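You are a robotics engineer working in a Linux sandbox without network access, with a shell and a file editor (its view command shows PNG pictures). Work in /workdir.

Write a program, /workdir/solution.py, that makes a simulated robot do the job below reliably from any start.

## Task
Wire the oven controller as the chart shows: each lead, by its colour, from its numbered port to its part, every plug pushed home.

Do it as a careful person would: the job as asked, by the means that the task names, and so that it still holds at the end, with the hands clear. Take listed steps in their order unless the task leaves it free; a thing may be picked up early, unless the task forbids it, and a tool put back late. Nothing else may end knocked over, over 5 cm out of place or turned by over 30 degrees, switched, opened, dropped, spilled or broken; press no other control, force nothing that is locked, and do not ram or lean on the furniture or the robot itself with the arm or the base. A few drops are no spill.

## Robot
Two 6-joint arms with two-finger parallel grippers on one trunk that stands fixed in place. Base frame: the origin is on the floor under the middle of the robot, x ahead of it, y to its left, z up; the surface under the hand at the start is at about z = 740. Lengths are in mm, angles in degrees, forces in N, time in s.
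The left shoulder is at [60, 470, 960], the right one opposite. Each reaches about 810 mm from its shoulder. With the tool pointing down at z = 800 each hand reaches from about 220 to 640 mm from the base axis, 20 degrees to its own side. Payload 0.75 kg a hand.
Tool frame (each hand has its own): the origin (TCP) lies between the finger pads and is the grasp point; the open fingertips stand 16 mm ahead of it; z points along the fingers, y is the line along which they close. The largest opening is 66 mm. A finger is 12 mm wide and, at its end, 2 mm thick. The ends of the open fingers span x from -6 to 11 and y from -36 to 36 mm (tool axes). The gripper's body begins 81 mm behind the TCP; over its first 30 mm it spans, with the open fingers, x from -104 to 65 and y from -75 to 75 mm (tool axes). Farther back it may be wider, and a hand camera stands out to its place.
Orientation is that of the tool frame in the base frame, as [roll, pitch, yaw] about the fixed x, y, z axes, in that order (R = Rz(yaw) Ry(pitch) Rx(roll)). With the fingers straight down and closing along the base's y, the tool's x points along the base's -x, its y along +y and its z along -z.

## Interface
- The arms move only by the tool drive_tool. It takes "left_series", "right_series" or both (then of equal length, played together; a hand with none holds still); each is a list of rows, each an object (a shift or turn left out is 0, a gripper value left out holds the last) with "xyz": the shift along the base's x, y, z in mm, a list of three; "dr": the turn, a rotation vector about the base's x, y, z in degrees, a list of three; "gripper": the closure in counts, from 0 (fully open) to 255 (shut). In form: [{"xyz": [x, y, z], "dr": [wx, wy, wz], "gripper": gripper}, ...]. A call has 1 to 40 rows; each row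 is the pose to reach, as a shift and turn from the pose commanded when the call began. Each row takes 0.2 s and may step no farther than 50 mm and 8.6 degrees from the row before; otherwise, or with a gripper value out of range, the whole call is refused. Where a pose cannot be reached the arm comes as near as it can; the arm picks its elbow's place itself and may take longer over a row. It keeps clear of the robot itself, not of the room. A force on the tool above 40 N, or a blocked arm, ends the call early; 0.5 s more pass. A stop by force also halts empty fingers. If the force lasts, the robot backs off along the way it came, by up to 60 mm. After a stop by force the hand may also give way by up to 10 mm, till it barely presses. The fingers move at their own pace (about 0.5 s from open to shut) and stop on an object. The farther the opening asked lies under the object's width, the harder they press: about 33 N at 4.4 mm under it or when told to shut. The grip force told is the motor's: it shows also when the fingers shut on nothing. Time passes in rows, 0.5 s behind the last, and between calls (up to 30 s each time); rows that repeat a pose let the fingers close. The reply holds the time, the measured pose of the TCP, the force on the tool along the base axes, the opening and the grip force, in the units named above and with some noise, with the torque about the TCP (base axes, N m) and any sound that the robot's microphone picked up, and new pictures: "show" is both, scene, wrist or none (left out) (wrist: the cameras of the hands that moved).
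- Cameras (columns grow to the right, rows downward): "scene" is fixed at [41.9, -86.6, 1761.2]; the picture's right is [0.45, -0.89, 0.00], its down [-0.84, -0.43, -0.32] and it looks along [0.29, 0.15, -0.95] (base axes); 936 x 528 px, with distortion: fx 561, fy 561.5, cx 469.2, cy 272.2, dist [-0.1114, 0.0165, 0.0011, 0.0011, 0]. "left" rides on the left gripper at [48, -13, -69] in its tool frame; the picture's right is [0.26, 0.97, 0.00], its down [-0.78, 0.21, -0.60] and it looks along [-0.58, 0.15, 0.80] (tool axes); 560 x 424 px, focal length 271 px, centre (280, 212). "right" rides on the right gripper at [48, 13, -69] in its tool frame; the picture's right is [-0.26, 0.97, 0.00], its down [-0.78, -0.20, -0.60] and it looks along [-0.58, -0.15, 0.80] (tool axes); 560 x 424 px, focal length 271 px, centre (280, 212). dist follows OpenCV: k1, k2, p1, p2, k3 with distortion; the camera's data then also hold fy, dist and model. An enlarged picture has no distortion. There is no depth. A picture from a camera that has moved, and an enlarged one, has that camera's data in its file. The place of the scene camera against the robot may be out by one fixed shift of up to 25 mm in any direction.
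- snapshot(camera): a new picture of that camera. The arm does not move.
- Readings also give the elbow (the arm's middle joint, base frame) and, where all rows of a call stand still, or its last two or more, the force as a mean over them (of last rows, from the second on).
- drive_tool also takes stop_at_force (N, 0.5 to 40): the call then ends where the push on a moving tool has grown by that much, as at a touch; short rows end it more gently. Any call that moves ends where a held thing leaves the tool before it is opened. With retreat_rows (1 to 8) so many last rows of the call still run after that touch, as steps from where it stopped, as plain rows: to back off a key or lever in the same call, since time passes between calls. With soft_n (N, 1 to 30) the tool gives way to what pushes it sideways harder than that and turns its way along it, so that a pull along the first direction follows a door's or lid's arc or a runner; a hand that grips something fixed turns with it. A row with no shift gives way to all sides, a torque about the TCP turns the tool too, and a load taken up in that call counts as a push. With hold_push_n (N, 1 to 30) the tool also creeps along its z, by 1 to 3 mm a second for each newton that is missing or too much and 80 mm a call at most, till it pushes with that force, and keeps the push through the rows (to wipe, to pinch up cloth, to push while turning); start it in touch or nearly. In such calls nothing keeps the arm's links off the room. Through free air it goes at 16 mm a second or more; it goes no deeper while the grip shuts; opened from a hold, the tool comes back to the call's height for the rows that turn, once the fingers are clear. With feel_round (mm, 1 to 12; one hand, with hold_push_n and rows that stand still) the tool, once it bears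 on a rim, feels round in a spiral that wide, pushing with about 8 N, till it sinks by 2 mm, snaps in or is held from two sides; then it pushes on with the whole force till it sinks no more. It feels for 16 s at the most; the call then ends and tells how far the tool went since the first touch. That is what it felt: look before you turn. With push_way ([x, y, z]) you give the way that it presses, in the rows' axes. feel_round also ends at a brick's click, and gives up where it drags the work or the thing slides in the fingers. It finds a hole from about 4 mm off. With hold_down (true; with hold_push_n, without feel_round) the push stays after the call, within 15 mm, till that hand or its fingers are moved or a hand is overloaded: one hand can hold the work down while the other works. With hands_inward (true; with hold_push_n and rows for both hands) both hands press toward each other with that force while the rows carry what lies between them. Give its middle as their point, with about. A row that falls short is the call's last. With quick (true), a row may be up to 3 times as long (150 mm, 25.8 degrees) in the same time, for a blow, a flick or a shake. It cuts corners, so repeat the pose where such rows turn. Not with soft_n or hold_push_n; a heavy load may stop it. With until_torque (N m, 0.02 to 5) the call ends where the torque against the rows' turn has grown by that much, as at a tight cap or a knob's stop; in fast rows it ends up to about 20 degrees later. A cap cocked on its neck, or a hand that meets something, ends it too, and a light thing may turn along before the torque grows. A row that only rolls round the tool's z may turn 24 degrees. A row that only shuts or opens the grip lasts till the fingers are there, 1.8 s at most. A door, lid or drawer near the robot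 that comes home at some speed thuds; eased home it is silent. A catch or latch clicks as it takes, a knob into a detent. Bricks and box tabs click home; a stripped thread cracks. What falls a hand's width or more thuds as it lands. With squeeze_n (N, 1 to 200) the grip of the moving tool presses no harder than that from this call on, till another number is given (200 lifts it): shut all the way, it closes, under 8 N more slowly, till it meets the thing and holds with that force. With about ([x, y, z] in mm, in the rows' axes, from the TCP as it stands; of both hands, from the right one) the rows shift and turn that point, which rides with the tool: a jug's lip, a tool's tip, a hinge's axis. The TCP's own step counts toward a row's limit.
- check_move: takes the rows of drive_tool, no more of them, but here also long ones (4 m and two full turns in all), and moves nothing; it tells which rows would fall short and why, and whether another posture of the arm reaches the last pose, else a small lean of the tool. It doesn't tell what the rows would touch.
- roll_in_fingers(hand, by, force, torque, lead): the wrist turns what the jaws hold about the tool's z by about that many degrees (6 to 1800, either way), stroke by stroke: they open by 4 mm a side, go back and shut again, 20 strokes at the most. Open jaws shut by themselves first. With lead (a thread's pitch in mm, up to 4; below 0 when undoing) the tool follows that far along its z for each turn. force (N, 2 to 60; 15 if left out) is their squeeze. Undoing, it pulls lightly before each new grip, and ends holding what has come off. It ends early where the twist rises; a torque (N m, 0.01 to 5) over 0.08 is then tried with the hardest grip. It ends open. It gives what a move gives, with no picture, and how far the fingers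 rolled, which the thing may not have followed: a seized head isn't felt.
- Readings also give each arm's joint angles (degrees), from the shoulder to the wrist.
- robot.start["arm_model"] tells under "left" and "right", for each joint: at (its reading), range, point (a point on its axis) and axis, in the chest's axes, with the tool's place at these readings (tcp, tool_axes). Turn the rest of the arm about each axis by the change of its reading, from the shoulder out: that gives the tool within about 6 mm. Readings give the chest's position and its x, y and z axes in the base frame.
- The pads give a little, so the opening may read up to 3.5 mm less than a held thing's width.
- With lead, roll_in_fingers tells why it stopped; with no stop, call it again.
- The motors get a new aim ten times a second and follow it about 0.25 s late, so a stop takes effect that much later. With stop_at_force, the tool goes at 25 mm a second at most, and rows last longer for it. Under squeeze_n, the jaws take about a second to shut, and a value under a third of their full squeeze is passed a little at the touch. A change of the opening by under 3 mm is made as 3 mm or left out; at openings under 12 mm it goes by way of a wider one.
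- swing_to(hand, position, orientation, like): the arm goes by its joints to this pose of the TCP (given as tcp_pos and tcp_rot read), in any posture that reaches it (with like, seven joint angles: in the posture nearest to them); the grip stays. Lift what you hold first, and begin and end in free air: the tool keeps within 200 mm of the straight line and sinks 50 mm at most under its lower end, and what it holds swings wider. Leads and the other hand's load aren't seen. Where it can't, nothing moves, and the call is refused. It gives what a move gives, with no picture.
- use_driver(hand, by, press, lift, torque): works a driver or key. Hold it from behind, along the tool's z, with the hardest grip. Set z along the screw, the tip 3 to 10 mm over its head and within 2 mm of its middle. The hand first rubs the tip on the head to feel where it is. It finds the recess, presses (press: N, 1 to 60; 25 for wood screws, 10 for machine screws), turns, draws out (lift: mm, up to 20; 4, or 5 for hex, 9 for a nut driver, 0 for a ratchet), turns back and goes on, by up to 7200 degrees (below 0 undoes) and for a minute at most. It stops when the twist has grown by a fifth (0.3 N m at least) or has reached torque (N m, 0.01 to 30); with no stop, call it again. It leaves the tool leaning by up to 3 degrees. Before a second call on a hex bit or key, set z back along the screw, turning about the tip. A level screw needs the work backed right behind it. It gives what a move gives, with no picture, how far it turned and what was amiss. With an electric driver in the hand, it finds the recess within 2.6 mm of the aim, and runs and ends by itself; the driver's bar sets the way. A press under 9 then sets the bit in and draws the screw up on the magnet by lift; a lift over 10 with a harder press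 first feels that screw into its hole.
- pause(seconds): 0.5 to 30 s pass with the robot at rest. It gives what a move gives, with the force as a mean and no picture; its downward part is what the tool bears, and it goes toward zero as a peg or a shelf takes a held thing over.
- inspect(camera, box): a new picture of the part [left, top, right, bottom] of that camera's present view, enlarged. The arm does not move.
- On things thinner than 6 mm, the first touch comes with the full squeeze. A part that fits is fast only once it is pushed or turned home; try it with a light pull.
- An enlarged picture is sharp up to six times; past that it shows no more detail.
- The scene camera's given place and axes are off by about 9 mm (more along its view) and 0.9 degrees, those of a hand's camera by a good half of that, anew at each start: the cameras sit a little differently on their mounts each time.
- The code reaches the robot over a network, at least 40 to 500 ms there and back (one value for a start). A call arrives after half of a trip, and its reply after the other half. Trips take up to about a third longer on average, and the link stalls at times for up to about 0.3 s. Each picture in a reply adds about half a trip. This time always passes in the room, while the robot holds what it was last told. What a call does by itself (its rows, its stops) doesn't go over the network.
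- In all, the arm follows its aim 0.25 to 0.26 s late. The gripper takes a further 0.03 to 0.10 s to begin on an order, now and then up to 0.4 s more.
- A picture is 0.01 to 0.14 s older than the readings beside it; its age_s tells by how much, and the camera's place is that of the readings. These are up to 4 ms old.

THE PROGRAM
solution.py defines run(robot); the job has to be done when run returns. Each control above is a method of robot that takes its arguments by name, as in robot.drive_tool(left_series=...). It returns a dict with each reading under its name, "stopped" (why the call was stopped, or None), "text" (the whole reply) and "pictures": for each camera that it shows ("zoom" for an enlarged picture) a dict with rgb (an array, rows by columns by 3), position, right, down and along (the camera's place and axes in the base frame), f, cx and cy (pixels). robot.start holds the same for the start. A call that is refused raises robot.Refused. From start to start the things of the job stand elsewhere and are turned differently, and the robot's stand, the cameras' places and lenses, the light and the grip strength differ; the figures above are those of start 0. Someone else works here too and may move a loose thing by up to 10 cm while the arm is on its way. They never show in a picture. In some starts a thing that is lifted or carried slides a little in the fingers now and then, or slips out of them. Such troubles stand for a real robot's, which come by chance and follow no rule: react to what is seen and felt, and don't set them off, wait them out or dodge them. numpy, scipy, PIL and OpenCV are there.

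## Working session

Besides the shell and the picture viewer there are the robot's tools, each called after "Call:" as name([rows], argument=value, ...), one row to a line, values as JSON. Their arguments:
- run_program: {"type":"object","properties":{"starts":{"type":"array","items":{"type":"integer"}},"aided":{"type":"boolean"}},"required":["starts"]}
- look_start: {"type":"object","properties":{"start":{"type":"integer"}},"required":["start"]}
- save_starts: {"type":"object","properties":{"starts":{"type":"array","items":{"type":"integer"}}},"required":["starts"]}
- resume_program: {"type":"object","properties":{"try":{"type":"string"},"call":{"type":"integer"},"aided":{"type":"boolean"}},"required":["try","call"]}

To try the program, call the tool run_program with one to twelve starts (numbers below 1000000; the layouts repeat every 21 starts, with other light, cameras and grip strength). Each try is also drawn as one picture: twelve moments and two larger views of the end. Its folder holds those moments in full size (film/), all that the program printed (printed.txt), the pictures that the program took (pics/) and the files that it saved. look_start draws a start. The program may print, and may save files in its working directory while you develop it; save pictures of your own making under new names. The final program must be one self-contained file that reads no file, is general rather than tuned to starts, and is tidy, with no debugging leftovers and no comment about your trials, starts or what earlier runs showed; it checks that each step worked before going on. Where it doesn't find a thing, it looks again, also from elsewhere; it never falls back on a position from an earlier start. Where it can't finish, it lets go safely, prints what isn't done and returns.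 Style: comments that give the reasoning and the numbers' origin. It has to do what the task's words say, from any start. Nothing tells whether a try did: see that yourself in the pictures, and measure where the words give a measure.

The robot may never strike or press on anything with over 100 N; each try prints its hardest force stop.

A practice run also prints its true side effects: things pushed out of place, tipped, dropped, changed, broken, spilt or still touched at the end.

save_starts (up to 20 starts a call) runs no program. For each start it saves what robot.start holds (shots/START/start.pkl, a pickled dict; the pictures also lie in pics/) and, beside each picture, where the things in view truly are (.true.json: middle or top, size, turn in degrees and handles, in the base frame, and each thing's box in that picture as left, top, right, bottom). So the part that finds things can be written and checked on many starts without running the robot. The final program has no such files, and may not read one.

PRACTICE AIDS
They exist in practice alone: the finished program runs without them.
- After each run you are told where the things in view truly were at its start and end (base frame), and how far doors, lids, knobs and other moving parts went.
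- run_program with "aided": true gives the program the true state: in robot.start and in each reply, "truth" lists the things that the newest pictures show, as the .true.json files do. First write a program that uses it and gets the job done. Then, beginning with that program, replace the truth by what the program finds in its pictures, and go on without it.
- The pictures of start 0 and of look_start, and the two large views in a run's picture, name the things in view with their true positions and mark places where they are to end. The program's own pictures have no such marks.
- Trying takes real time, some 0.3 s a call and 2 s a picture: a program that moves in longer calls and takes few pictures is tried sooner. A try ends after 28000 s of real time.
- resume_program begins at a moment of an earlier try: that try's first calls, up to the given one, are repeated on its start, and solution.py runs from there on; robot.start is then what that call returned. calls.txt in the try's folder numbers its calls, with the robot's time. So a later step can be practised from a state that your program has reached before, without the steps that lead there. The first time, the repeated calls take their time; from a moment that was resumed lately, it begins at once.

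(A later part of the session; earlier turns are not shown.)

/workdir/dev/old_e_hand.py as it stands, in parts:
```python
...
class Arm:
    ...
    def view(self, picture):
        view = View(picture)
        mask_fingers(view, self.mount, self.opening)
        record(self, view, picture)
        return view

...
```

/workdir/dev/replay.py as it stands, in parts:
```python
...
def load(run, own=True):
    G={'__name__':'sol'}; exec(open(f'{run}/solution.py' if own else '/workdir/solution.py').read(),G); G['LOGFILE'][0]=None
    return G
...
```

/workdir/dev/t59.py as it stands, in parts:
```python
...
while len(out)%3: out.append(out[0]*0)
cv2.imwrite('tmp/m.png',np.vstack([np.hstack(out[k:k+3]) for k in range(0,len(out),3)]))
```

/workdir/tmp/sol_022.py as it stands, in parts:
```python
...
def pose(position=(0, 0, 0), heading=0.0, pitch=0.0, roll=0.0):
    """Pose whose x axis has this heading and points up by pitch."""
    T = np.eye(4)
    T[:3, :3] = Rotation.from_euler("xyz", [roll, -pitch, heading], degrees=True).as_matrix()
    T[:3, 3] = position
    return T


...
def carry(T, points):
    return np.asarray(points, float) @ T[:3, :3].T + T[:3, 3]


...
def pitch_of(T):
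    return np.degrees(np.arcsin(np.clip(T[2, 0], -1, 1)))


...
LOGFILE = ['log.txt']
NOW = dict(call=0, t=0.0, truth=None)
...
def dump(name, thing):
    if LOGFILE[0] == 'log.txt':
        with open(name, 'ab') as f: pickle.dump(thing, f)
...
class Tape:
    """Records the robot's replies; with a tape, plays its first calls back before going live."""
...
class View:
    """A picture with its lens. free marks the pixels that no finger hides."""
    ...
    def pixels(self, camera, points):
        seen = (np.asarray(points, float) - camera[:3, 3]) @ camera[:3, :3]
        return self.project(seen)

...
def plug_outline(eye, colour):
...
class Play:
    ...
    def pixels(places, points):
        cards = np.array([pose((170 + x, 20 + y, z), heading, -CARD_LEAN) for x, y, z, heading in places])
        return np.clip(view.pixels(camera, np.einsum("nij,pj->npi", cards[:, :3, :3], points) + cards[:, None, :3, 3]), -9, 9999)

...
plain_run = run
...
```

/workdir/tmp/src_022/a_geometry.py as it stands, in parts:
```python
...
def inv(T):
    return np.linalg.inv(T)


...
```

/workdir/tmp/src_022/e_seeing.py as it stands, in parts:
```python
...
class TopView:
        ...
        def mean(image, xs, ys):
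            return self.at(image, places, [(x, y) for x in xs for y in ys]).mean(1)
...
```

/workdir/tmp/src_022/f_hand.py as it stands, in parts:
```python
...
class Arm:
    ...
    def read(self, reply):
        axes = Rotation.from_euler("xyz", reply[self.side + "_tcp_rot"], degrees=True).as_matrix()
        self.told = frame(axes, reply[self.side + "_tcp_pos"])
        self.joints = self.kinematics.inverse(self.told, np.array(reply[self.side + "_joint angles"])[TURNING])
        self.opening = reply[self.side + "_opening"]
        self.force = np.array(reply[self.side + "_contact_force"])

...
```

```bash
cd /workdir && cat > dev/play_fit.py <<'EOF'
import pickle,glob,numpy as np,sys
np.set_printoptions(suppress=True,precision=2,linewidth=200)
HALF=np.array([0.17,1.2,0.45,0.17,0.19,0.2]); SCATTER=np.array([0.10,0.13,0.15,0.3,0.2,0.35])
R={f[9:-4]:pickle.load(open(f,'rb')) for f in sorted(glob.glob('tmp/play_022*.pkl'))}
class Old:
    def __init__(s): s.state=np.c_[np.zeros(6),HALF]; s.cov=np.array([np.diag([1.0,0.2*h])**2 for h in HALF])
    def lead(s,w,J): return s.state[:,0]+w*s.state[:,1]
    def stop(s,J): s.cov[:,0,0]+=0.25
    def learn(s,w,lags,travel,J,**k):
        s.cov[:,0,0]+=0.04**2+(0.015*travel)**2; s.cov[:,1,1]+=(0.002*travel*HALF)**2
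        for j in np.flatnonzero(abs(w)>0.5):
            h=np.array([1,w[j]]); sp=s.cov[j]@h; v=h@sp+SCATTER[j]**2; g=sp/v
            s.state[j]+=g*np.clip(lags[j]-h@s.state[j],-3*v**.5,3*v**.5); s.cov[j]-=np.outer(g,sp)
class New:
    def __init__(s,b0=0.5,drift=0.012,mem=1e9,d0=(1,8),q0=0.04,hd=0.002):
        s.p=dict(b0=b0,drift=drift,mem=mem,d0=d0,q0=q0,hd=hd)
        s.state=np.r_[np.zeros(6),HALF,np.zeros(6)]; s.cov=np.diag(np.r_[np.ones(6)*b0,0.2*HALF,np.repeat(d0,3)]**2)
    def H(s,w,J): return np.hstack([np.eye(6),np.diag(w),np.linalg.inv(J)])
    def lead(s,w,J): return s.H(w,J)@s.state
    def stop(s,J): s.cov[12:,12:]+=np.diag(np.repeat(s.p['d0'],3)**2)
    def learn(s,w,lags,travel,J,**k):
        p=s.p; keep=np.exp(-travel/p['mem'])
        s.state[:6]*=keep; s.cov[:6]*=keep; s.cov[:,:6]*=keep
        s.cov+=np.diag(np.r_[np.ones(6)*(p['q0']**2+(p['drift']*travel)**2+(1-keep**2)*p['b0']**2),(p['hd']*travel*HALF)**2,np.zeros(6)])
        H=s.H(w,J)
        for j in np.flatnonzero(abs(w)>0.5):
            h=H[j]; sp=s.cov@h; v=h@sp+SCATTER[j]**2; g=sp/v
            s.state+=g*np.clip(lags[j]-h@s.state,-3*v**.5,3*v**.5); s.cov-=np.outer(g,sp)
def test(make,verbose=False):
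    E=[];A=[]
    for run,D in R.items():
        for side in ('left','right'):
            f=make(); e=[]; stopped=False
            for d in D:
                if d['side']!=side: continue
                if d['kind']=='stop': f.stop(None); stopped=True; continue
                w=d['ways']; err=(d['lags']-f.lead(w,d['slopes']))*(abs(w)>0.5)
                m=np.linalg.norm(d['slopes'][3:]@err); e.append(m); E.append((m,d['travel'],stopped,d['holds'],'creep' in d['callers']))
                f.learn(w,d['lags'],d['travel'],d['slopes'])
            if verbose: print(run,side,len(e),np.percentile(e,[50,90,99]),stopped,f.state.T.ravel())
    E=np.array(E); return E
def rep(name,E):
    print(name.ljust(50),*[f'{np.mean(np.minimum(E[k,0],10)):.2f}/{np.percentile(E[k,0],95):.1f}' for k in (E[:,1]>-1,E[:,1]>20,E[:,2]>0,(E[:,2]>0)&(E[:,1]>20),E[:,4]>0)])
if __name__=='__main__':
    for run,D in R.items():
        for d in D:
            if d['kind']=='stop': print(run,d['call'],d['side'],d['text'][:200].replace('\n',' | '))
    rep('old',test(Old)); rep('new',test(New,True))
EOF
python3 dev/play_fit.py
```

```text
022_start56 565 left time_s: 783.1 | left_tcp_pos: [450.7, 307.7, 769.8] | left_tcp_rot: [-179.1, 1.5, -150.6] | left_contact_force: [9.9, -5.1, 4.6] | left_mean force: [-18.66, 7.15, 25.61] | left_torque: [-0.09, 0.14, 0.05] | left_
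022_start60 832 left time_s: 1042.9 | left_tcp_pos: [527.9, 264.0, 778.0] | left_tcp_rot: [-177.5, 36.2, -174.0] | left_contact_force: [0.8, 1.5, 0.2] | left_torque: [-0.22, -0.05, -0.2] | left_opening: 11.2 | left_grasp_force: 32.6 | 
022_start61 708 left time_s: 1077.9 | left_tcp_pos: [451.4, 13.7, 805.1] | left_tcp_rot: [178.9, 6.9, 118.5] | left_contact_force: [-8.2, 9.8, -3.6] | left_torque: [-0.23, -0.14, 0.04] | left_opening: 12.7 | left_grasp_force: 30.9 | le
022_start61 764 left time_s: 1156.5 | left_tcp_pos: [433.7, 229.4, 779.5] | left_tcp_rot: [178.6, -1.6, 173.7] | left_contact_force: [3.2, -2.8, 1.6] | left_torque: [0.16, 0.26, 0.0] | left_opening: 0.0 | left_grasp_force: 24.6 | left_
022_start61 991 left time_s: 1481.1 | left_tcp_pos: [470.5, 14.3, 813.1] | left_tcp_rot: [177.9, 10.0, 118.0] | left_contact_force: [-7.0, 12.2, -0.5] | left_torque: [-0.2, -0.16, 0.03] | left_opening: 12.1 | left_grasp_force: 30.9 | l
022_start61 992 left time_s: 1482.8 | left_tcp_pos: [462.6, 25.0, 826.7] | left_tcp_rot: [176.6, 7.7, 117.1] | left_contact_force: [-13.5, 16.4, -1.4] | left_torque: [-0.1, -0.18, 0.02] | left_opening: 11.8 | left_grasp_force: 30.7 | l
022_start61 1011 left time_s: 1508.5 | left_tcp_pos: [477.2, 11.9, 831.6] | left_tcp_rot: [177.3, 8.6, 115.9] | left_contact_force: [-13.2, 15.9, -1.8] | left_torque: [-0.07, -0.13, -0.03] | left_opening: 12.7 | left_grasp_force: 31.0
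022_start61 1028 left time_s: 1532.0 | left_tcp_pos: [467.3, 10.1, 810.7] | left_tcp_rot: [178.1, 8.2, 124.4] | left_contact_force: [-11.0, 12.1, -1.8] | left_torque: [-0.2, -0.05, -0.01] | left_opening: 12.7 | left_grasp_force: 30.8 | 
022_start61 1048 left time_s: 1558.7 | left_tcp_pos: [474.8, 14.9, 848.8] | left_tcp_rot: [177.6, 11.2, 125.1] | left_contact_force: [-3.1, 7.5, -0.9] | left_torque: [-0.07, -0.06, 0.03] | left_opening: 12.7 | left_grasp_force: 30.9 | l
022_start61 1070 left time_s: 1587.4 | left_tcp_pos: [476.6, 13.4, 844.8] | left_tcp_rot: [177.8, 10.7, 123.9] | left_contact_force: [-7.8, 10.9, -1.7] | left_torque: [-0.14, -0.21, 0.07] | left_opening: 12.7 | left_grasp_force: 30.6 | 
022_start61 1091 left time_s: 1615.6 | left_tcp_pos: [479.1, 9.6, 834.3] | left_tcp_rot: [177.8, 11.5, 125.9] | left_contact_force: [-7.0, 10.9, -1.9] | left_torque: [-0.16, -0.16, 0.04] | left_opening: 12.7 | left_grasp_force: 30.6 | l
022_start61 1112 left time_s: 1644.5 | left_tcp_pos: [475.1, 13.3, 822.3] | left_tcp_rot: [178.2, 10.7, 125.5] | left_contact_force: [4.1, -2.1, 2.4] | left_torque: [0.29, 0.33, 0.05] | left_opening: 12.7 | left_grasp_force: 31.2 | left
022_start68 584 right time_s: 792.2 | left_tcp_pos: [280.0, 468.4, 963.4] | left_tcp_rot: [-178.0, -0.6, -177.0] | left_contact_force: [0.2, -0.1, 0.3] | left_torque: [0.0, -0.05, -0.04] | left_opening: 66.0 | left_grasp_force: 0.1 | le
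022_start70 478 left time_s: 690.0 | left_tcp_pos: [466.4, 11.4, 796.2] | left_tcp_rot: [-166.7, 31.1, -175.6] | left_contact_force: [4.6, -1.5, -3.4] | left_torque: [-0.4, 0.03, -0.28] | left_opening: 12.5 | left_grasp_force: 33.7 | l
022_start70 822 left time_s: 1197.6 | left_tcp_pos: [472.0, 49.7, 796.0] | left_tcp_rot: [-173.4, 31.4, -178.8] | left_contact_force: [2.6, -4.6, 2.7] | left_torque: [-0.24, 0.06, -0.04] | left_opening: 12.5 | left_grasp_force: 32.9 | 
022_start79 322 left time_s: 451.7 | left_tcp_pos: [514.5, 41.7, 791.6] | left_tcp_rot: [-157.1, 28.4, -168.6] | left_contact_force: [0.5, -1.2, 5.1] | left_torque: [-0.2, 0.08, -0.09] | left_opening: 12.4 | left_grasp_force: 32.9 | le
old                                                2.25/5.7 3.38/7.9 2.61/9.0 4.46/16.9 1.57/3.3
022_start54 left 177 [1.88 5.19 8.6 ] False [-0.29 -0.15 -0.99 -0.04  0.3  -1.16  0.19  1.11  0.37  0.09  0.25  0.17  0.17  0.34  0.83 -1.31  0.89 -3.24]
022_start54 right 472 [1.5  3.57 6.74] False [-0.01 -0.1  -1.01  0.12  0.68 -0.78  0.08  1.26  0.51  0.03  0.29  0.06 -0.28  0.36 -0.83 -2.04 -0.02 -3.07]
022_start56 left 490 [1.61 3.8  8.05] True [-0.17 -0.46 -0.07  0.5   0.08  1.19  0.16  1.05  0.4   0.12  0.16  0.15 -0.15 -0.2  -1.25  4.27 -3.14  0.61]
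022_start56 right 238 [1.92 4.8  9.15] False [ 0.71 -1.05 -0.68  0.13  0.29  0.48  0.12  1.27  0.42  0.17  0.22  0.29 -0.46  0.3  -0.6  -2.21 -0.61 -4.68]
022_start59 left 246 [1.83 4.31 9.38] False [ 0.16 -0.13 -1.14 -0.15  0.45 -0.76  0.22  1.08  0.37  0.14  0.33  0.19  0.35  0.54  0.88 -1.93  2.18 -4.34]
022_start59 right 423 [ 1.92  4.76 12.59] False [-0.29  0.04 -0.62  0.21 -0.01 -0.64  0.15  1.    0.34  0.18  0.16  0.24 -0.34  0.35 -0.53 -2.65 -0.58 -2.23]
022_start60 left 275 [1.59 3.86 8.53] True [ 0.05 -0.72  0.56  0.1  -0.25 -0.5   0.13  1.12  0.4   0.12  0.21  0.17  0.5  -0.11  0.86  4.93  1.58  2.46]
022_start60 right 288 [1.56 3.98 7.21] False [ 0.01 -0.17 -0.57 -0.06 -0.18 -0.45  0.24  1.14  0.39  0.1   0.25  0.16 -0.07  0.31 -0.86 -0.81 -0.54 -3.6 ]
022_start61 left 315 [ 1.7   5.91 19.35] True [ -1.45  -2.5    1.69   2.97  -2.24  -4.29   0.18   1.05   0.34   0.1    0.1    0.27  -1.27  -0.82  -5.66 -32.31 -48.31  -3.68]
022_start61 right 273 [1.32 3.03 7.14] False [ 0.18 -0.38 -0.52 -0.03  0.08 -0.45  0.13  1.24  0.37  0.14  0.24  0.13 -0.28  0.12 -0.54 -1.7  -0.84 -1.21]
022_start63 left 211 [1.99 4.8  8.86] False [-0.05  0.04 -0.63 -0.07  0.07 -0.75  0.23  1.15  0.42  0.12  0.19  0.19  0.33 -0.01  0.5   0.45  1.89 -1.  ]
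022_start63 right 228 [2.1  4.71 7.19] False [-0.29 -0.23 -0.38 -0.01 -0.   -0.65  0.1   1.06  0.4   0.09  0.2   0.1  -0.21  0.19 -0.53 -1.81 -0.96 -0.74]
022_start64 left 300 [1.96 5.19 7.96] False [-0.17  0.3  -0.08  0.54 -0.01 -0.49  0.18  1.09  0.29  0.13  0.21  0.25  0.31  0.49  0.15 -1.16  0.23 -2.91]
022_start64 right 192 [1.95 4.86 8.32] False [ 0.2  -0.21 -0.74 -0.39  0.26 -0.02  0.22  1.02  0.44  0.12  0.24  0.18  0.07  0.03 -0.4   0.52  1.36 -1.01]
022_start65 left 174 [1.34 3.44 7.21] False [ 0.08 -0.01 -0.57  0.16  0.03 -0.09  0.09  1.25  0.32  0.17  0.29  0.31  0.29  0.33  0.39 -2.22  1.64 -1.57]
022_start65 right 206 [1.3  3.22 5.76] False [ 0.18 -0.56 -0.45 -0.11 -0.33 -0.3   0.2   1.23  0.36  0.12  0.21  0.14 -0.19  0.25 -0.51 -1.05 -1.01 -1.63]
022_start68 left 174 [1.66 5.09 9.61] False [ 0.61 -0.53 -0.64  0.05  0.86  0.42  0.17  1.19  0.37  0.06  0.27  0.04  0.35  0.22  0.38  0.48  1.7  -4.3 ]
022_start68 right 309 [1.36 3.43 7.81] True [-0.21  0.53 -1.   -0.15 -0.06 -0.08  0.14  1.14  0.34  0.13  0.17  0.14 -0.18  0.15 -0.36 -1.05  0.63 -4.81]
022_start70 left 178 [1.55 3.77 8.04] True [-0.49 -0.88 -0.39 -0.48  0.13  0.31  0.11  1.07  0.43  0.07  0.2   0.13 -1.07 -0.17 -0.24  4.43 -7.13  2.96]
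022_start70 right 230 [1.4  3.08 5.09] False [-0.26  0.57 -1.46  0.1   0.27 -0.74  0.08  1.02  0.28  0.03  0.1  -0.05 -0.03  0.36 -0.47 -0.66 -0.21 -3.15]
022_start71 left 159 [2.05 6.15 9.55] False [ 0.42 -0.06 -0.59 -0.15 -0.18  0.3   0.15  0.96  0.42  0.05  0.31  0.01  0.43  0.1   0.32 -1.44  1.5  -3.2 ]
022_start71 right 271 [1.83 4.17 7.43] False [ 0.08 -0.85 -0.06 -0.01 -0.62 -0.14  0.16  0.94  0.11  0.11  0.19  0.2  -0.28  0.23 -0.47 -0.91 -1.24 -1.9 ]
022_start79 left 214 [2.54 5.28 9.02] True [-0.61  0.58 -0.49  0.44 -0.61  0.05  0.12  1.08  0.5   0.1   0.19  0.12  0.06  0.2  -0.42 -1.16 -1.43  3.86]
022_start79 right 171 [1.91 4.41 8.55] False [ 0.46  0.33 -1.12  0.07  0.99  0.39  0.08  1.32  0.33  0.07  0.14  0.25 -0.14 -0.19 -0.03  2.57  0.07  1.23]
new                                                2.20/5.5 3.31/7.5 2.23/5.9 3.76/9.3 1.53/3.2
```

```bash
cd /workdir && cat > dev/play_fit2.py <<'EOF'
exec(open('dev/play_fit.py').read().split("if __name__")[0])
del R['022_start61']
rep('old',test(Old))
class N2(New):
    def __init__(s,mean=(0,0,-0.6,0,0,0),**k): New.__init__(s,**k); s.mean=np.array(mean)
    def lead(s,w,J): return New.lead(s,w,J)+s.mean
    def learn(s,w,lags,travel,J): New.learn(s,w,lags-s.mean,travel,J)
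for k in [dict(),dict(mem=100,drift=0,b0=0.4),dict(mem=300,drift=0,b0=0.4),dict(mem=100,drift=0,b0=0.25),dict(mem=50,drift=0,b0=0.25),dict(mem=100,drift=0,b0=0.25,q0=0.02),dict(mem=100,drift=0,b0=0.25,hd=0.0005),dict(mem=100,drift=0,b0=0.25,d0=(0.7,5)),dict(mem=100,drift=0,b0=0.25,mean=(0,0,0,0,0,0)),dict(mem=100,drift=0,b0=np.array([.2,.25,.25,.4,.3,.5]))]:
    rep(str(k),test(lambda:N2(**k)))
EOF
python3 dev/play_fit2.py
```

```text
old                                                2.20/5.4 3.33/7.3 2.10/5.7 3.62/7.9 1.53/3.2
{}                                                 2.21/5.5 3.34/7.3 2.05/5.3 3.37/6.5 1.53/3.2
{'mem': 100, 'drift': 0, 'b0': 0.4}                2.08/5.1 3.07/6.7 1.91/5.0 3.06/6.1 1.46/3.1
{'mem': 300, 'drift': 0, 'b0': 0.4}                2.11/5.1 3.05/6.7 1.96/4.6 3.08/6.6 1.50/3.1
{'mem': 100, 'drift': 0, 'b0': 0.25}               2.08/5.0 2.96/6.5 1.95/4.7 3.01/6.4 1.49/3.1
{'mem': 50, 'drift': 0, 'b0': 0.25}                2.06/5.0 2.97/6.5 1.93/5.0 3.00/6.4 1.46/3.0
{'mem': 100, 'drift': 0, 'b0': 0.25, 'q0': 0.02}   2.08/5.0 2.96/6.5 1.96/4.8 3.00/6.4 1.50/3.1
{'mem': 100, 'drift': 0, 'b0': 0.25, 'hd': 0.0005} 1.99/4.8 2.85/6.2 1.82/4.3 2.81/5.7 1.45/3.0
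{'mem': 100, 'drift': 0, 'b0': 0.25, 'd0': (0.7, 5)} 2.07/5.0 2.96/6.5 1.95/4.8 3.01/6.4 1.49/3.1
{'mem': 100, 'drift': 0, 'b0': 0.25, 'mean': (0, 0, 0, 0, 0, 0)} 2.11/5.1 3.01/6.6 1.99/5.0 3.15/6.9 1.51/3.2
{'mem': 100, 'drift': 0, 'b0': array([0.2 , 0.25, 0.25, 0.4 , 0.3 , 0.5 ])} 2.06/5.0 2.94/6.4 1.94/4.8 2.99/6.3 1.48/3.2
```

```bash
cd /workdir && cat > dev/hover_data.py <<'EOF'
import sys,pickle,os
RUN=sys.argv[1]
exec(open('tmp/sol_022.py').read())
LOGFILE[0]='/dev/null'
D=[]
f0=fit_plug
def fit_plug(view,camera,colour,guess,spread,reaches):
    r=f0(view,camera,colour,guess,spread,reaches)
    if len(reaches)==6: D.append(dict(call=NOW['call'],rgb=np.uint8(view.rgb),free=np.uint8(view.free*255),f=view.f,centre=view.centre,camera=camera,colour=colour,guess=guess,old=(r[1].x,r[1].found,r[1].share),truth=NOW['truth']))
    return r
try: plain_run(Tape(None,f'runs/{RUN}/tape.pkl'))
except TapeEnd as e: print(RUN,e)
pickle.dump(D,open(f'tmp/hover_{RUN}.pkl','wb')); print(RUN,len(D),NOW['call'])
EOF
(echo 022_start54 022_start56 022_start59 022_start60 | OMP_NUM_THREADS=1 OPENBLAS_NUM_THREADS=1 timeout 3000 xargs -P 2 -n1 python3 dev/hover_data.py) 2>&1 | grep -v "^Trying" | tail; sed -n 120,278p src/c_models.py
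```

```text
All ten plugs are home.
022_start54 39 1213
All ten plugs are home.
022_start56 44 1327
All ten plugs are home.
022_start60 32 1058
All ten plugs are home.
022_start59 40 1212


def in_line(socket, depth=HOME, roll=0.0):
    """A plug on a socket's axis, its tip that far past the face."""
    return pose((depth - PIN_TIP, SOCKETS[socket], SOCKET_Z), roll=roll)


def colour_maps(tones, surround):
    """For each lead colour, 0 to 1 for how well each pixel has it. Shade and gloss
    weaken a hue but do not turn it. White is grey that is a fifth or more
    brighter than the table round it."""
    hue, maps = tones[..., 1:], {}
    for colour, (a, b) in HUES.items():
        along, across = (hue @ way / (a * a + b * b) for way in ((a, b), (-b, a)))
        maps[colour] = np.clip(4 * along - 1, 0, 1) * np.clip(3 - 8 * np.abs(across) / (0.4 + np.abs(along)), 0, 1)
    grey = np.clip(3 - 15 * np.linalg.norm(hue, axis=-1), 0, 1)
    maps["white"] = grey * np.clip(8 * (tones[..., 0] - surround) - 1, 0, 1)
    return {colour: np.float32(shares) for colour, shares in maps.items()}


def plug_outline(eye, colour):
    outline = Outline()
    distance = np.hypot(eye[1], eye[2])
    toward = np.array([0, eye[1], eye[2]]) / distance
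    across = np.cross(X, toward)

    def sides(x0, x1, r0, r1, count, step):
        x, r = spaced(x0, x1, count)[:, None], spaced(r0, r1, count)[:, None]
        taper = (r1 - r0) / (x1 - x0)
        cosine = np.clip((r0 + taper * (eye[0] - x0)) / distance, -0.95, 0.95)
        for side in (-1, 1):
            out = cosine * toward + side * np.sqrt(1 - cosine ** 2) * across
            outline.add(x * X + r * out, X + taper * out, out, step)

    def rim(x, radius, facing, count, step):
        # Of an end that faces the eye the far half is silhouette, else the near half.
        angle = np.linspace(-1.15, 1.15, count) + np.pi * (facing * (eye[0] - x) > 0)
        out = np.outer(np.cos(angle), toward) + np.outer(np.sin(angle), across)
        along = np.cross(X, out)
        corner = (x - 0.8 * facing) * X + (radius - 0.8) * out  # rims are rounded by 0.8 mm
        grazing = unit(np.cross(along, corner - eye))
        grazing *= np.sign((grazing * (facing * X + out)).sum(1))[:, None]
        outline.add(corner + 0.8 * grazing, along, grazing, step)

    sides(-BARREL_HALF + 1, BARREL_HALF - 1, BARREL_RADIUS, BARREL_RADIUS, 14, FADING[colour])
    for facing in (-1, 1):
        rim(facing * BARREL_HALF, BARREL_RADIUS, facing, 13, FADING[colour])
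    sides(BARREL_HALF, PIN_TIP, PIN_RADIUS, PIN_RADIUS, 12, (0, 0, 0))  # bright metal may be lighter or darker
    rim(PIN_TIP, PIN_RADIUS, 1, 9, (0, 0, 0))
    sides(SLEEVE_END, -BARREL_HALF, *SLEEVE_RADII, 6, LIGHTER)
    if eye[0] < -BARREL_HALF:
        angle = np.linspace(-1.3, 1.3, 11)
        out = np.outer(np.cos(angle), toward) + np.outer(np.sin(angle), across)
        outline.add(-(BARREL_HALF + 0.3) * X + SLEEVE_RADII[1] * out, np.cross(X, out), out, LIGHTER)
    # Drop the points whose line of sight runs through another piece of the plug.
    model = outline.arrays()
    sight = model[0][:, None] + np.linspace(0.5, 40, 40)[:, None] * unit(eye - model[0])[:, None]
    joints = [SLEEVE_END, -BARREL_HALF, BARREL_HALF, PIN_TIP + 0.1]
    piece = np.searchsorted(joints, sight[..., 0])
    radius = np.array([2.6, 3.7, BARREL_RADIUS + 0.2, PIN_RADIUS + 0.2, 0])[piece]
    other = piece != np.searchsorted(joints, model[0][:, :1])
    return model[:, ~(other & (np.hypot(sight[..., 1], sight[..., 2]) < radius)).any(1)]


# ---------------------------------------------------------------- the chart
# A card of 420 by 304 mm that leans back by 29.5 degrees behind the board. Places on
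# it are y from its middle and z from its foot. Row n has port n's number, two plugs in
# the lead's colour, and the part's name in a frame of the part's colour.

CARD_LEAN = 29.5
ROW_Z = 241 - 40.3 * np.arange(5)
DIGIT_Y, ICON_YS, FRAME_YS = 158, (118, 110, 102, -38, -46, -54), (-65, -68, -187, -190)


def on_card(ys, zs):
    return np.array([(0, y, z) for y in ys for z in zs], float)


# ---------------------------------------------------------------- the fingers
# Each is a wedge, measured from pictures at several openings (tool frame).

WIDEST = 66.0
TIP_FRONT, TIP_BACK, TIP_Z, TIP_THICK = -1.8, 8.1, 16.0, 2.06
FRONT_EDGE = np.array([-0.355, 0.098, -1])  # from the tip up the inner face
BACK_EDGE = np.array([0.204, 0.426, -1])  # from the tip up the outer face


def finger_outline(opening):
    outline = Outline()
    for side in (-1, 1):
        mirror = np.array([1, side, 1])
        front = np.array([TIP_FRONT, opening / 2, TIP_Z]) * mirror
        back = np.array([TIP_BACK, opening / 2, TIP_Z]) * mirror
        outer = back + side * TIP_THICK * Y
        outline.add(spaced(front, front + 44 * FRONT_EDGE * mirror, 20), FRONT_EDGE * mirror, -side * Y, LIGHTER)
        outline.add(spaced(outer, outer + 32 * BACK_EDGE * mirror, 20), BACK_EDGE * mirror, side * Y + Z, LIGHTER)
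        outline.add(spaced(front, back, 10), X, -side * Y, LIGHTER)
    return outline.arrays()


def clear_of_fingers(points, eye, opening):
    """Which points between the fingers they do not hide from eye."""
    sight = points[:, None] + np.linspace(0.02, 0.6, 40)[:, None] * (eye - points)[:, None]
    x, y, up = sight[..., 0], np.abs(sight[..., 1]) - opening / 2, TIP_Z - sight[..., 2]
    return ~((up > 0) & (x > TIP_FRONT + up * FRONT_EDGE[0] - 0.5) & (x < TIP_BACK + up * BACK_EDGE[0] + 0.5)
             & (y > up * FRONT_EDGE[1] - 0.3) & (y < TIP_THICK + up * BACK_EDGE[1])).any(1)


def mask_fingers(view, mount, opening, margin=0.5):
    """Takes the fingers, grown by margin mm, and their round roots out of view.free."""
    for side in (-1, 1):
        def section(up):
            front, back = TIP_FRONT + up * FRONT_EDGE[0], TIP_BACK + up * BACK_EDGE[0]
            inner = opening / 2 + up * FRONT_EDGE[1] - margin
            outer = opening / 2 + TIP_THICK + up * BACK_EDGE[1] + margin
            return [(x, side * y, TIP_Z - up) for x in (front - margin, back + margin) for y in (inner, outer)]
        root = [(x, side * (opening / 2 + y), z) for x, z in ((29, -42), (29, -60), (10, -30), (-25, -70))
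                for y in (8, 60)]
        for solid in (section(-margin) + section(80), root):
            uv = np.clip(view.pixels(mount, solid), -5000, 5000)
            cv2.fillConvexPoly(view.free, cv2.convexHull(np.int32(np.round(uv))), 0)


FINGERS_DOWN = np.diag([-1.0, 1, -1, 1])


def hand_pose(position=(0, 0, 0), heading=0.0, lean=0.0):
    """The tool with its fingers down, their tips swung forward by lean."""
    return pose(position, heading, lean) @ FINGERS_DOWN


def grip_on_plug(lean, along=0.0, heading=0.0):
    """The tool's pose in a lying plug's frame: the middle of the fingertips' 10 mm
    on the barrel, and their lower corner 1 mm over the table."""
    past_axis = (BARREL_RADIUS - 1 - 5 * np.sin(np.radians(lean))) / np.cos(np.radians(lean))
    return hand_pose((along, 0, 0), heading, lean) @ pose((-(TIP_FRONT + TIP_BACK) / 2, 0, past_axis - TIP_Z))


def hand_points(opening):
    """Points on the parts of the hand that could touch the board, as the other hand's camera shows them."""
    def sheet(xs, ys, z):
        return [(x, y, z) for x in np.linspace(*xs, 4) for y in np.arange(ys[0], ys[1] + 1, 12.5)]
    fingers = [(x, side * (opening / 2 + y), TIP_Z - up) for up in range(0, 70, 8) for side in (-1, 1)
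               for x in (TIP_FRONT + up * FRONT_EDGE[0], TIP_BACK + up * BACK_EDGE[0])
               for y in (0, TIP_THICK + min(up, 40) * BACK_EDGE[1])]
    rail, housing = sheet((-30, 30), (-75, 75), -81), sheet((-104, -55), (-25, 25), -100)
    return np.array(fingers + rail + housing + sheet((40, 65), (-25, 25), -62))


def clearance(tool, points, wired):
    """How far these points of the hand stay from the board and the plugs in it."""
    solids = [*CORNERS, [[0, PLATE_ENDS[0], 0], [100, PLATE_ENDS[1], PLATE_TOP]]]
    solids += [[[22, SOCKETS[name] - 18, 0], [58, SOCKETS[name] + 18, top]] for name, top in KNOBS.items()]
    solids += [[[SLEEVE_END - BARREL_HALF, SOCKETS[name] - BARREL_RADIUS, SOCKET_Z - BARREL_RADIUS],
                [0, SOCKETS[name] + BARREL_RADIUS, SOCKET_Z + BARREL_RADIUS]] for name in wired]
    solids, points = np.array(solids), carry(tool, points)[:, None]
    return np.maximum(solids[:, 0] - points, points - solids[:, 1]).max(2).min()
```

```bash
cd /workdir && cat > dev/hover_t.py <<'EOF'
import sys,pickle,os,glob,time
exec(open('tmp/sol_022.py').read())
LOGFILE[0]='/dev/null'
def mk(d):
    v=View(dict(f=d['f'],cx=d['centre'][0],cy=d['centre'][1],rgb=d['rgb'],right=X,down=Y,along=Z,position=(0,0,0))); v.free=np.float32(d['free'])/255; return v
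def hover(view,camera,colour,guess):
    # a plug that is propped up was seen too far from the camera
    fits=[]
    for rise,pitch in product((0,5,10,-4),(0,-12,12)):
        fits.append(fit_plug(view,camera,colour,guess@pose(rise*Z,pitch=pitch),(4,4,1.5,5,3),(10,7,5,3,2,2)))
        if fits[-1][1].share>0.75: break
    return max(fits,key=lambda f:f[1].found),len(fits)
ims=[]
for f in sorted(glob.glob('tmp/hover_*.pkl')):
    for d in pickle.load(open(f,'rb')):
        if d['old'][2]>0.75: continue
        v=mk(d); t=time.time(); (place,fit),n=hover(v,d['camera'],d['colour'],d['guess'])
        tr=[t_ for t_ in d['truth'] if d['colour']+' plug' in str(t_.get('name',t_))] if d['truth'] else []
        print(f[10:-4],d['call'],d['colour'],d['old'][1:],'->',fit.found,round(fit.share,2),n,(inv(d['guess'])@place)[:3,3],pitch_of(place).round(1),round(time.time()-t,2),[ (t_.get('middle') or [0,0,0])[2] for t_ in tr])
        im=np.ascontiguousarray(d['rgb'][...,::-1]); im=cv2.resize(im,None,fx=2,fy=2)
        for P,c in ((d['guess'],(0,0,255)),(place,(255,255,0))):
            uv=v.pixels(d['camera'],carry(P,plug_outline((inv(P)@d['camera'])[:3,3],d['colour'])[0]))
            for p in uv: cv2.circle(im,tuple(np.int32(p*2+.5)),1,c,-1)
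        c=np.int32(np.clip(uv.mean(0)*2,170,[1120-170,848-170])); im=im[c[1]-170:c[1]+170,c[0]-170:c[0]+170][::-1,::-1].copy(); cv2.putText(im,f"{f[19:-4]} {d['call']} {fit.share:.2f}",(3,15),0,.5,(0,255,255)); ims.append(im)
ims+=[ims[0]*0]*(-len(ims)%6)
cv2.imwrite('tmp/m.png',np.vstack([np.hstack(ims[k:k+6]) for k in range(0,len(ims),6)]))
EOF
python3 dev/hover_t.py
```

```text
022_start54 699 yellow (64, 0.7111111111111111) -> 74 0.84 3 [0.42 0.16 1.16] 13.2 0.03 [0, 0]
022_start54 815 yellow (31, 0.31313131313131315) -> 89 0.94 2 [-1.7   3.28  5.61] -14.5 0.02 [0, 0]
022_start54 821 yellow (19, 0.2) -> 90 0.95 2 [-1.39  3.05  5.66] -14.3 0.02 [0, 0]
022_start56 711 green (36, 0.3711340206185567) -> 40 0.4 12 [-3.06 -1.02 -1.38] 2.3 0.12 [0, 0]
022_start56 727 green (39, 0.3939393939393939) -> 62 0.63 12 [ 0.95 -1.56 -5.37] 10.5 0.13 [0, 0]
022_start56 988 white (58, 0.5979381443298969) -> 84 0.85 3 [-0.27  2.52  8.44] 8.5 0.03 [0, 0]
022_start59 742 yellow (63, 0.6847826086956522) -> 83 0.9 2 [-0.25  0.02 -2.38] -8.1 0.02 [0, 0]
022_start59 793 yellow (64, 0.6464646464646465) -> 67 0.68 12 [ 0.05  0.26 -0.31] -0.4 0.13 [0, 0]
022_start59 827 yellow (73, 0.7373737373737373) -> 76 0.77 4 [-0.65  0.03  0.54] -1.2 0.04 [0, 0]
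022_start59 929 yellow (43, 0.44329896907216493) -> 62 0.65 12 [-9.75 -1.93 10.73] -9.5 0.12 [0, 0]
022_start59 935 yellow (41, 0.41414141414141414) -> 58 0.6 12 [-9.63 -2.46 12.79] -8.1 0.12 [0, 0]
022_start59 1139 yellow (34, 0.3434343434343434) -> 55 0.57 12 [-8.84 -1.99 13.24] -9.8 0.12 [0, 0]
022_start59 1145 yellow (50, 0.5154639175257731) -> 63 0.65 12 [-7.68 -1.79  8.77] -7.9 0.11 [0, 0]
022_start60 194 blue (35, 0.4605263157894737) -> 48 0.63 12 [-5.3  -1.02 -6.59] 6.1 0.11 [0, 0]
022_start60 609 yellow (55, 0.5978260869565217) -> 63 0.64 12 [-0.3  -0.26 -0.66] -8.7 0.11 [0, 0]
022_start60 763 yellow (65, 0.6701030927835051) -> 76 0.8 2 [-4.18 -0.01  6.57] -15.8 0.02 [0, 0]
022_start60 777 yellow (27, 0.2727272727272727) -> 81 0.84 5 [-2.08 -4.25  9.36] -9.0 0.05 [0, 0]
022_start60 910 green (39, 0.5131578947368421) -> 49 0.61 12 [-7.63 -1.31 -6.89] 12.9 0.11 [0, 0]
```

View /workdir/tmp/m.png

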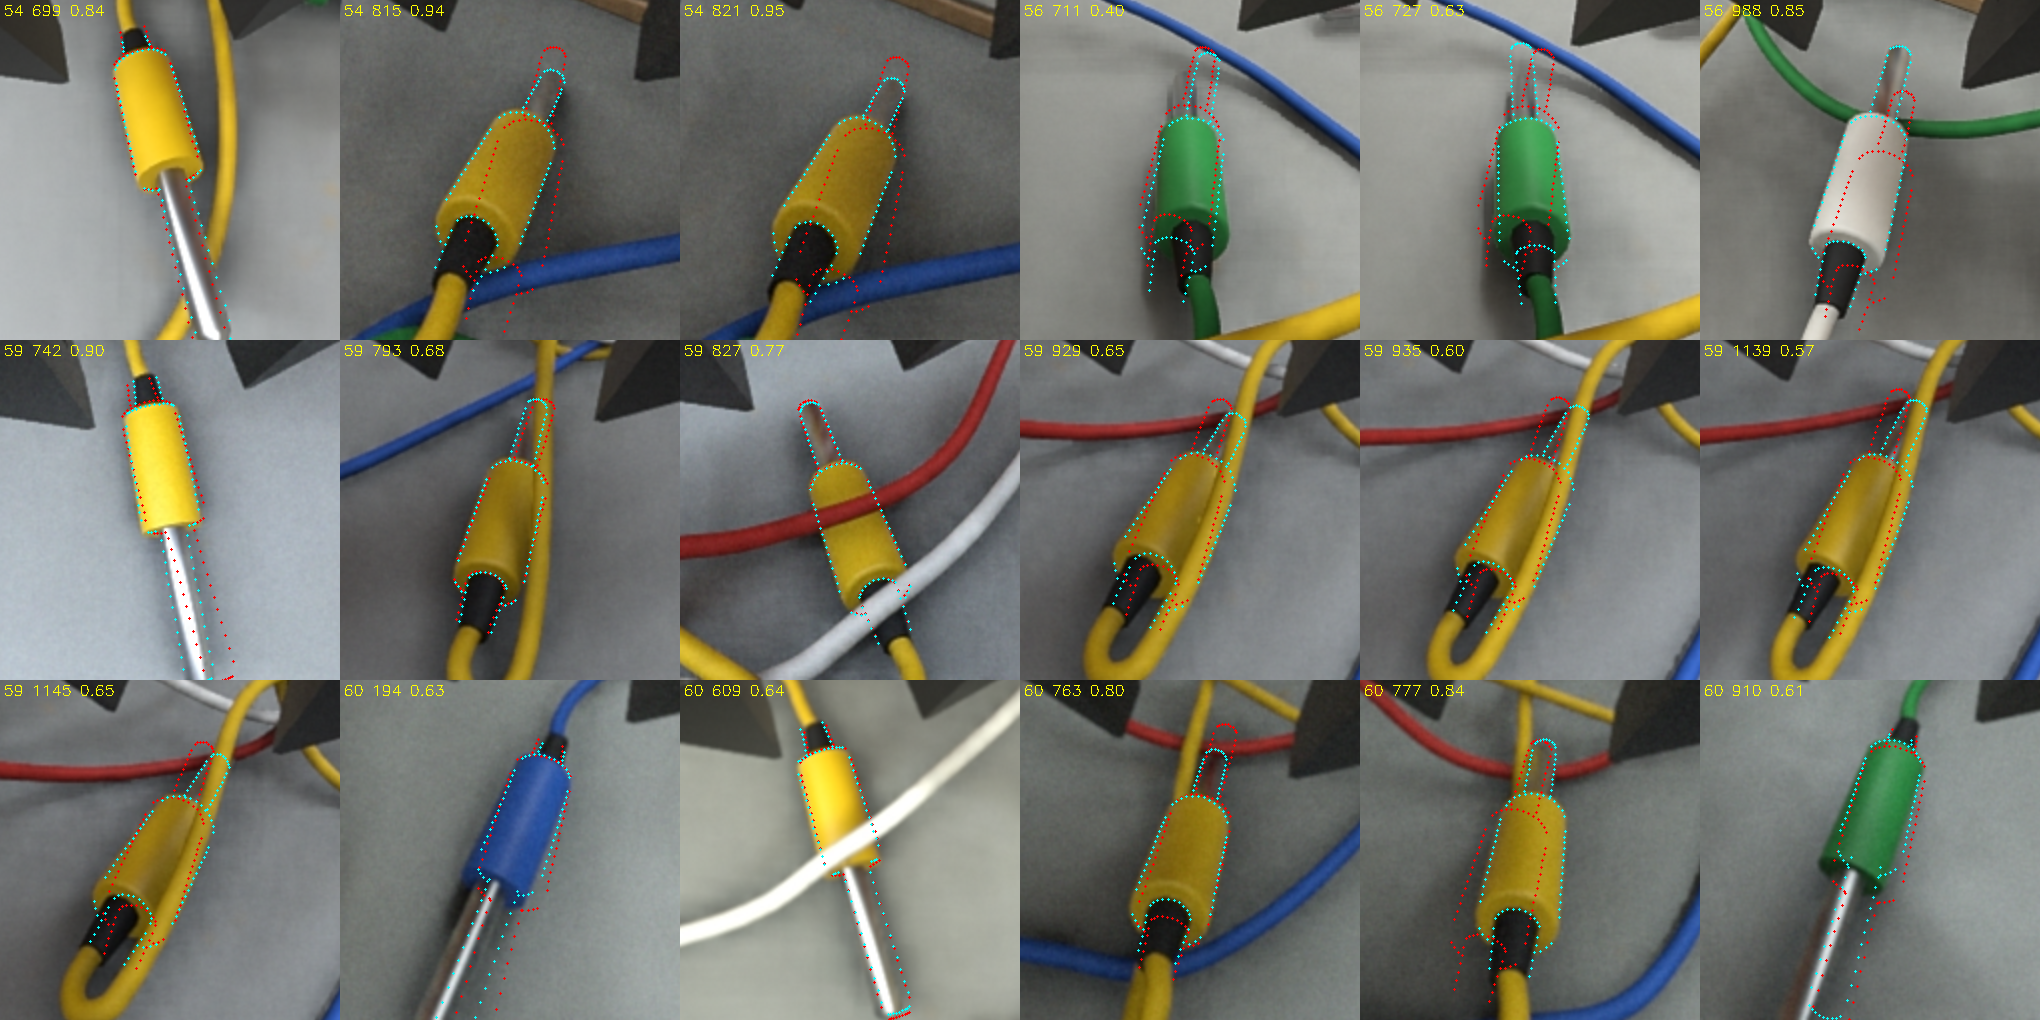

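```bash
cd /workdir && python3 - <<'EOF'
s=open('dev/hover_t.py').read()
s=s.replace("""    for rise,pitch in product((0,5,10,-4),(0,-12,12)):
        fits.append(fit_plug(view,camera,colour,guess@pose(rise*Z,pitch=pitch),(4,4,1.5,5,3),(10,7,5,3,2,2)))
        if fits[-1][1].share>0.75: break""","""    for x,y,z,heading,pitch in np.random.default_rng(0).normal(size=(40,5))*[3,3,4,6,9]:
        start=guess@pose((x,y,abs(z)),heading,pitch) if fits else guess
        fits.append(fit_plug(view,camera,colour,start,(4,4,1.5,5,3),(10,7,5,3,2,2)))
        if fits[-1][1].share>0.8: break""")
open('dev/hover_t.py','w').write(s)
EOF
python3 dev/hover_t.py
```

```text
022_start54 699 yellow (64, 0.7111111111111111) -> 75 0.83 4 [0.41 0.16 1.16] 12.9 0.04 [0, 0]
022_start54 815 yellow (31, 0.31313131313131315) -> 89 0.94 2 [-1.87  3.25  5.86] -14.6 0.02 [0, 0]
022_start54 821 yellow (19, 0.2) -> 92 0.97 2 [-1.54  3.03  5.84] -14.4 0.02 [0, 0]
022_start56 711 green (36, 0.3711340206185567) -> 78 0.82 7 [-2.59 -1.92 -0.6 ] -7.8 0.07 [0, 0]
022_start56 727 green (39, 0.3939393939393939) -> 80 0.84 7 [-2.38 -2.02 -0.37] -6.5 0.07 [0, 0]
022_start56 988 white (58, 0.5979381443298969) -> 88 0.89 5 [-0.6   2.47  8.83] 8.3 0.05 [0, 0]
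022_start59 742 yellow (63, 0.6847826086956522) -> 87 0.95 6 [ 0.85 -0.28 -0.01] 1.9 0.05 [0, 0]
022_start59 793 yellow (64, 0.6464646464646465) -> 66 0.67 40 [ 0.31  0.25 -0.18] 1.8 0.36 [0, 0]
022_start59 827 yellow (73, 0.7373737373737373) -> 77 0.78 40 [-0.58  0.01  0.45] -1.2 0.39 [0, 0]
022_start59 929 yellow (43, 0.44329896907216493) -> 67 0.68 40 [ 1.63  0.87 -0.69] 2.2 0.43 [0, 0]
022_start59 935 yellow (41, 0.41414141414141414) -> 67 0.68 40 [0.12 0.61 0.06] -0.4 0.38 [0, 0]
022_start59 1139 yellow (34, 0.3434343434343434) -> 70 0.69 40 [ 1.73  1.   -1.08] 2.7 0.36 [0, 0]
022_start59 1145 yellow (50, 0.5154639175257731) -> 65 0.66 40 [ 1.08  0.67 -0.14] 1.8 0.38 [0, 0]
022_start60 194 blue (35, 0.4605263157894737) -> 55 0.72 40 [ 0.49 -1.42  0.96] 2.2 0.34 [0, 0]
022_start60 609 yellow (55, 0.5978260869565217) -> 65 0.72 40 [-0.34 -0.61 -0.89] 11.2 0.39 [0, 0]
022_start60 763 yellow (65, 0.6701030927835051) -> 77 0.81 20 [-4.28 -0.04  6.72] -15.8 0.19 [0, 0]
022_start60 777 yellow (27, 0.2727272727272727) -> 78 0.8 3 [-2.63 -4.27  9.63] -10.7 0.03 [0, 0]
022_start60 910 green (39, 0.5131578947368421) -> 67 0.86 37 [-4.71 -1.86 -4.72] -0.4 0.31 [0, 0]
```

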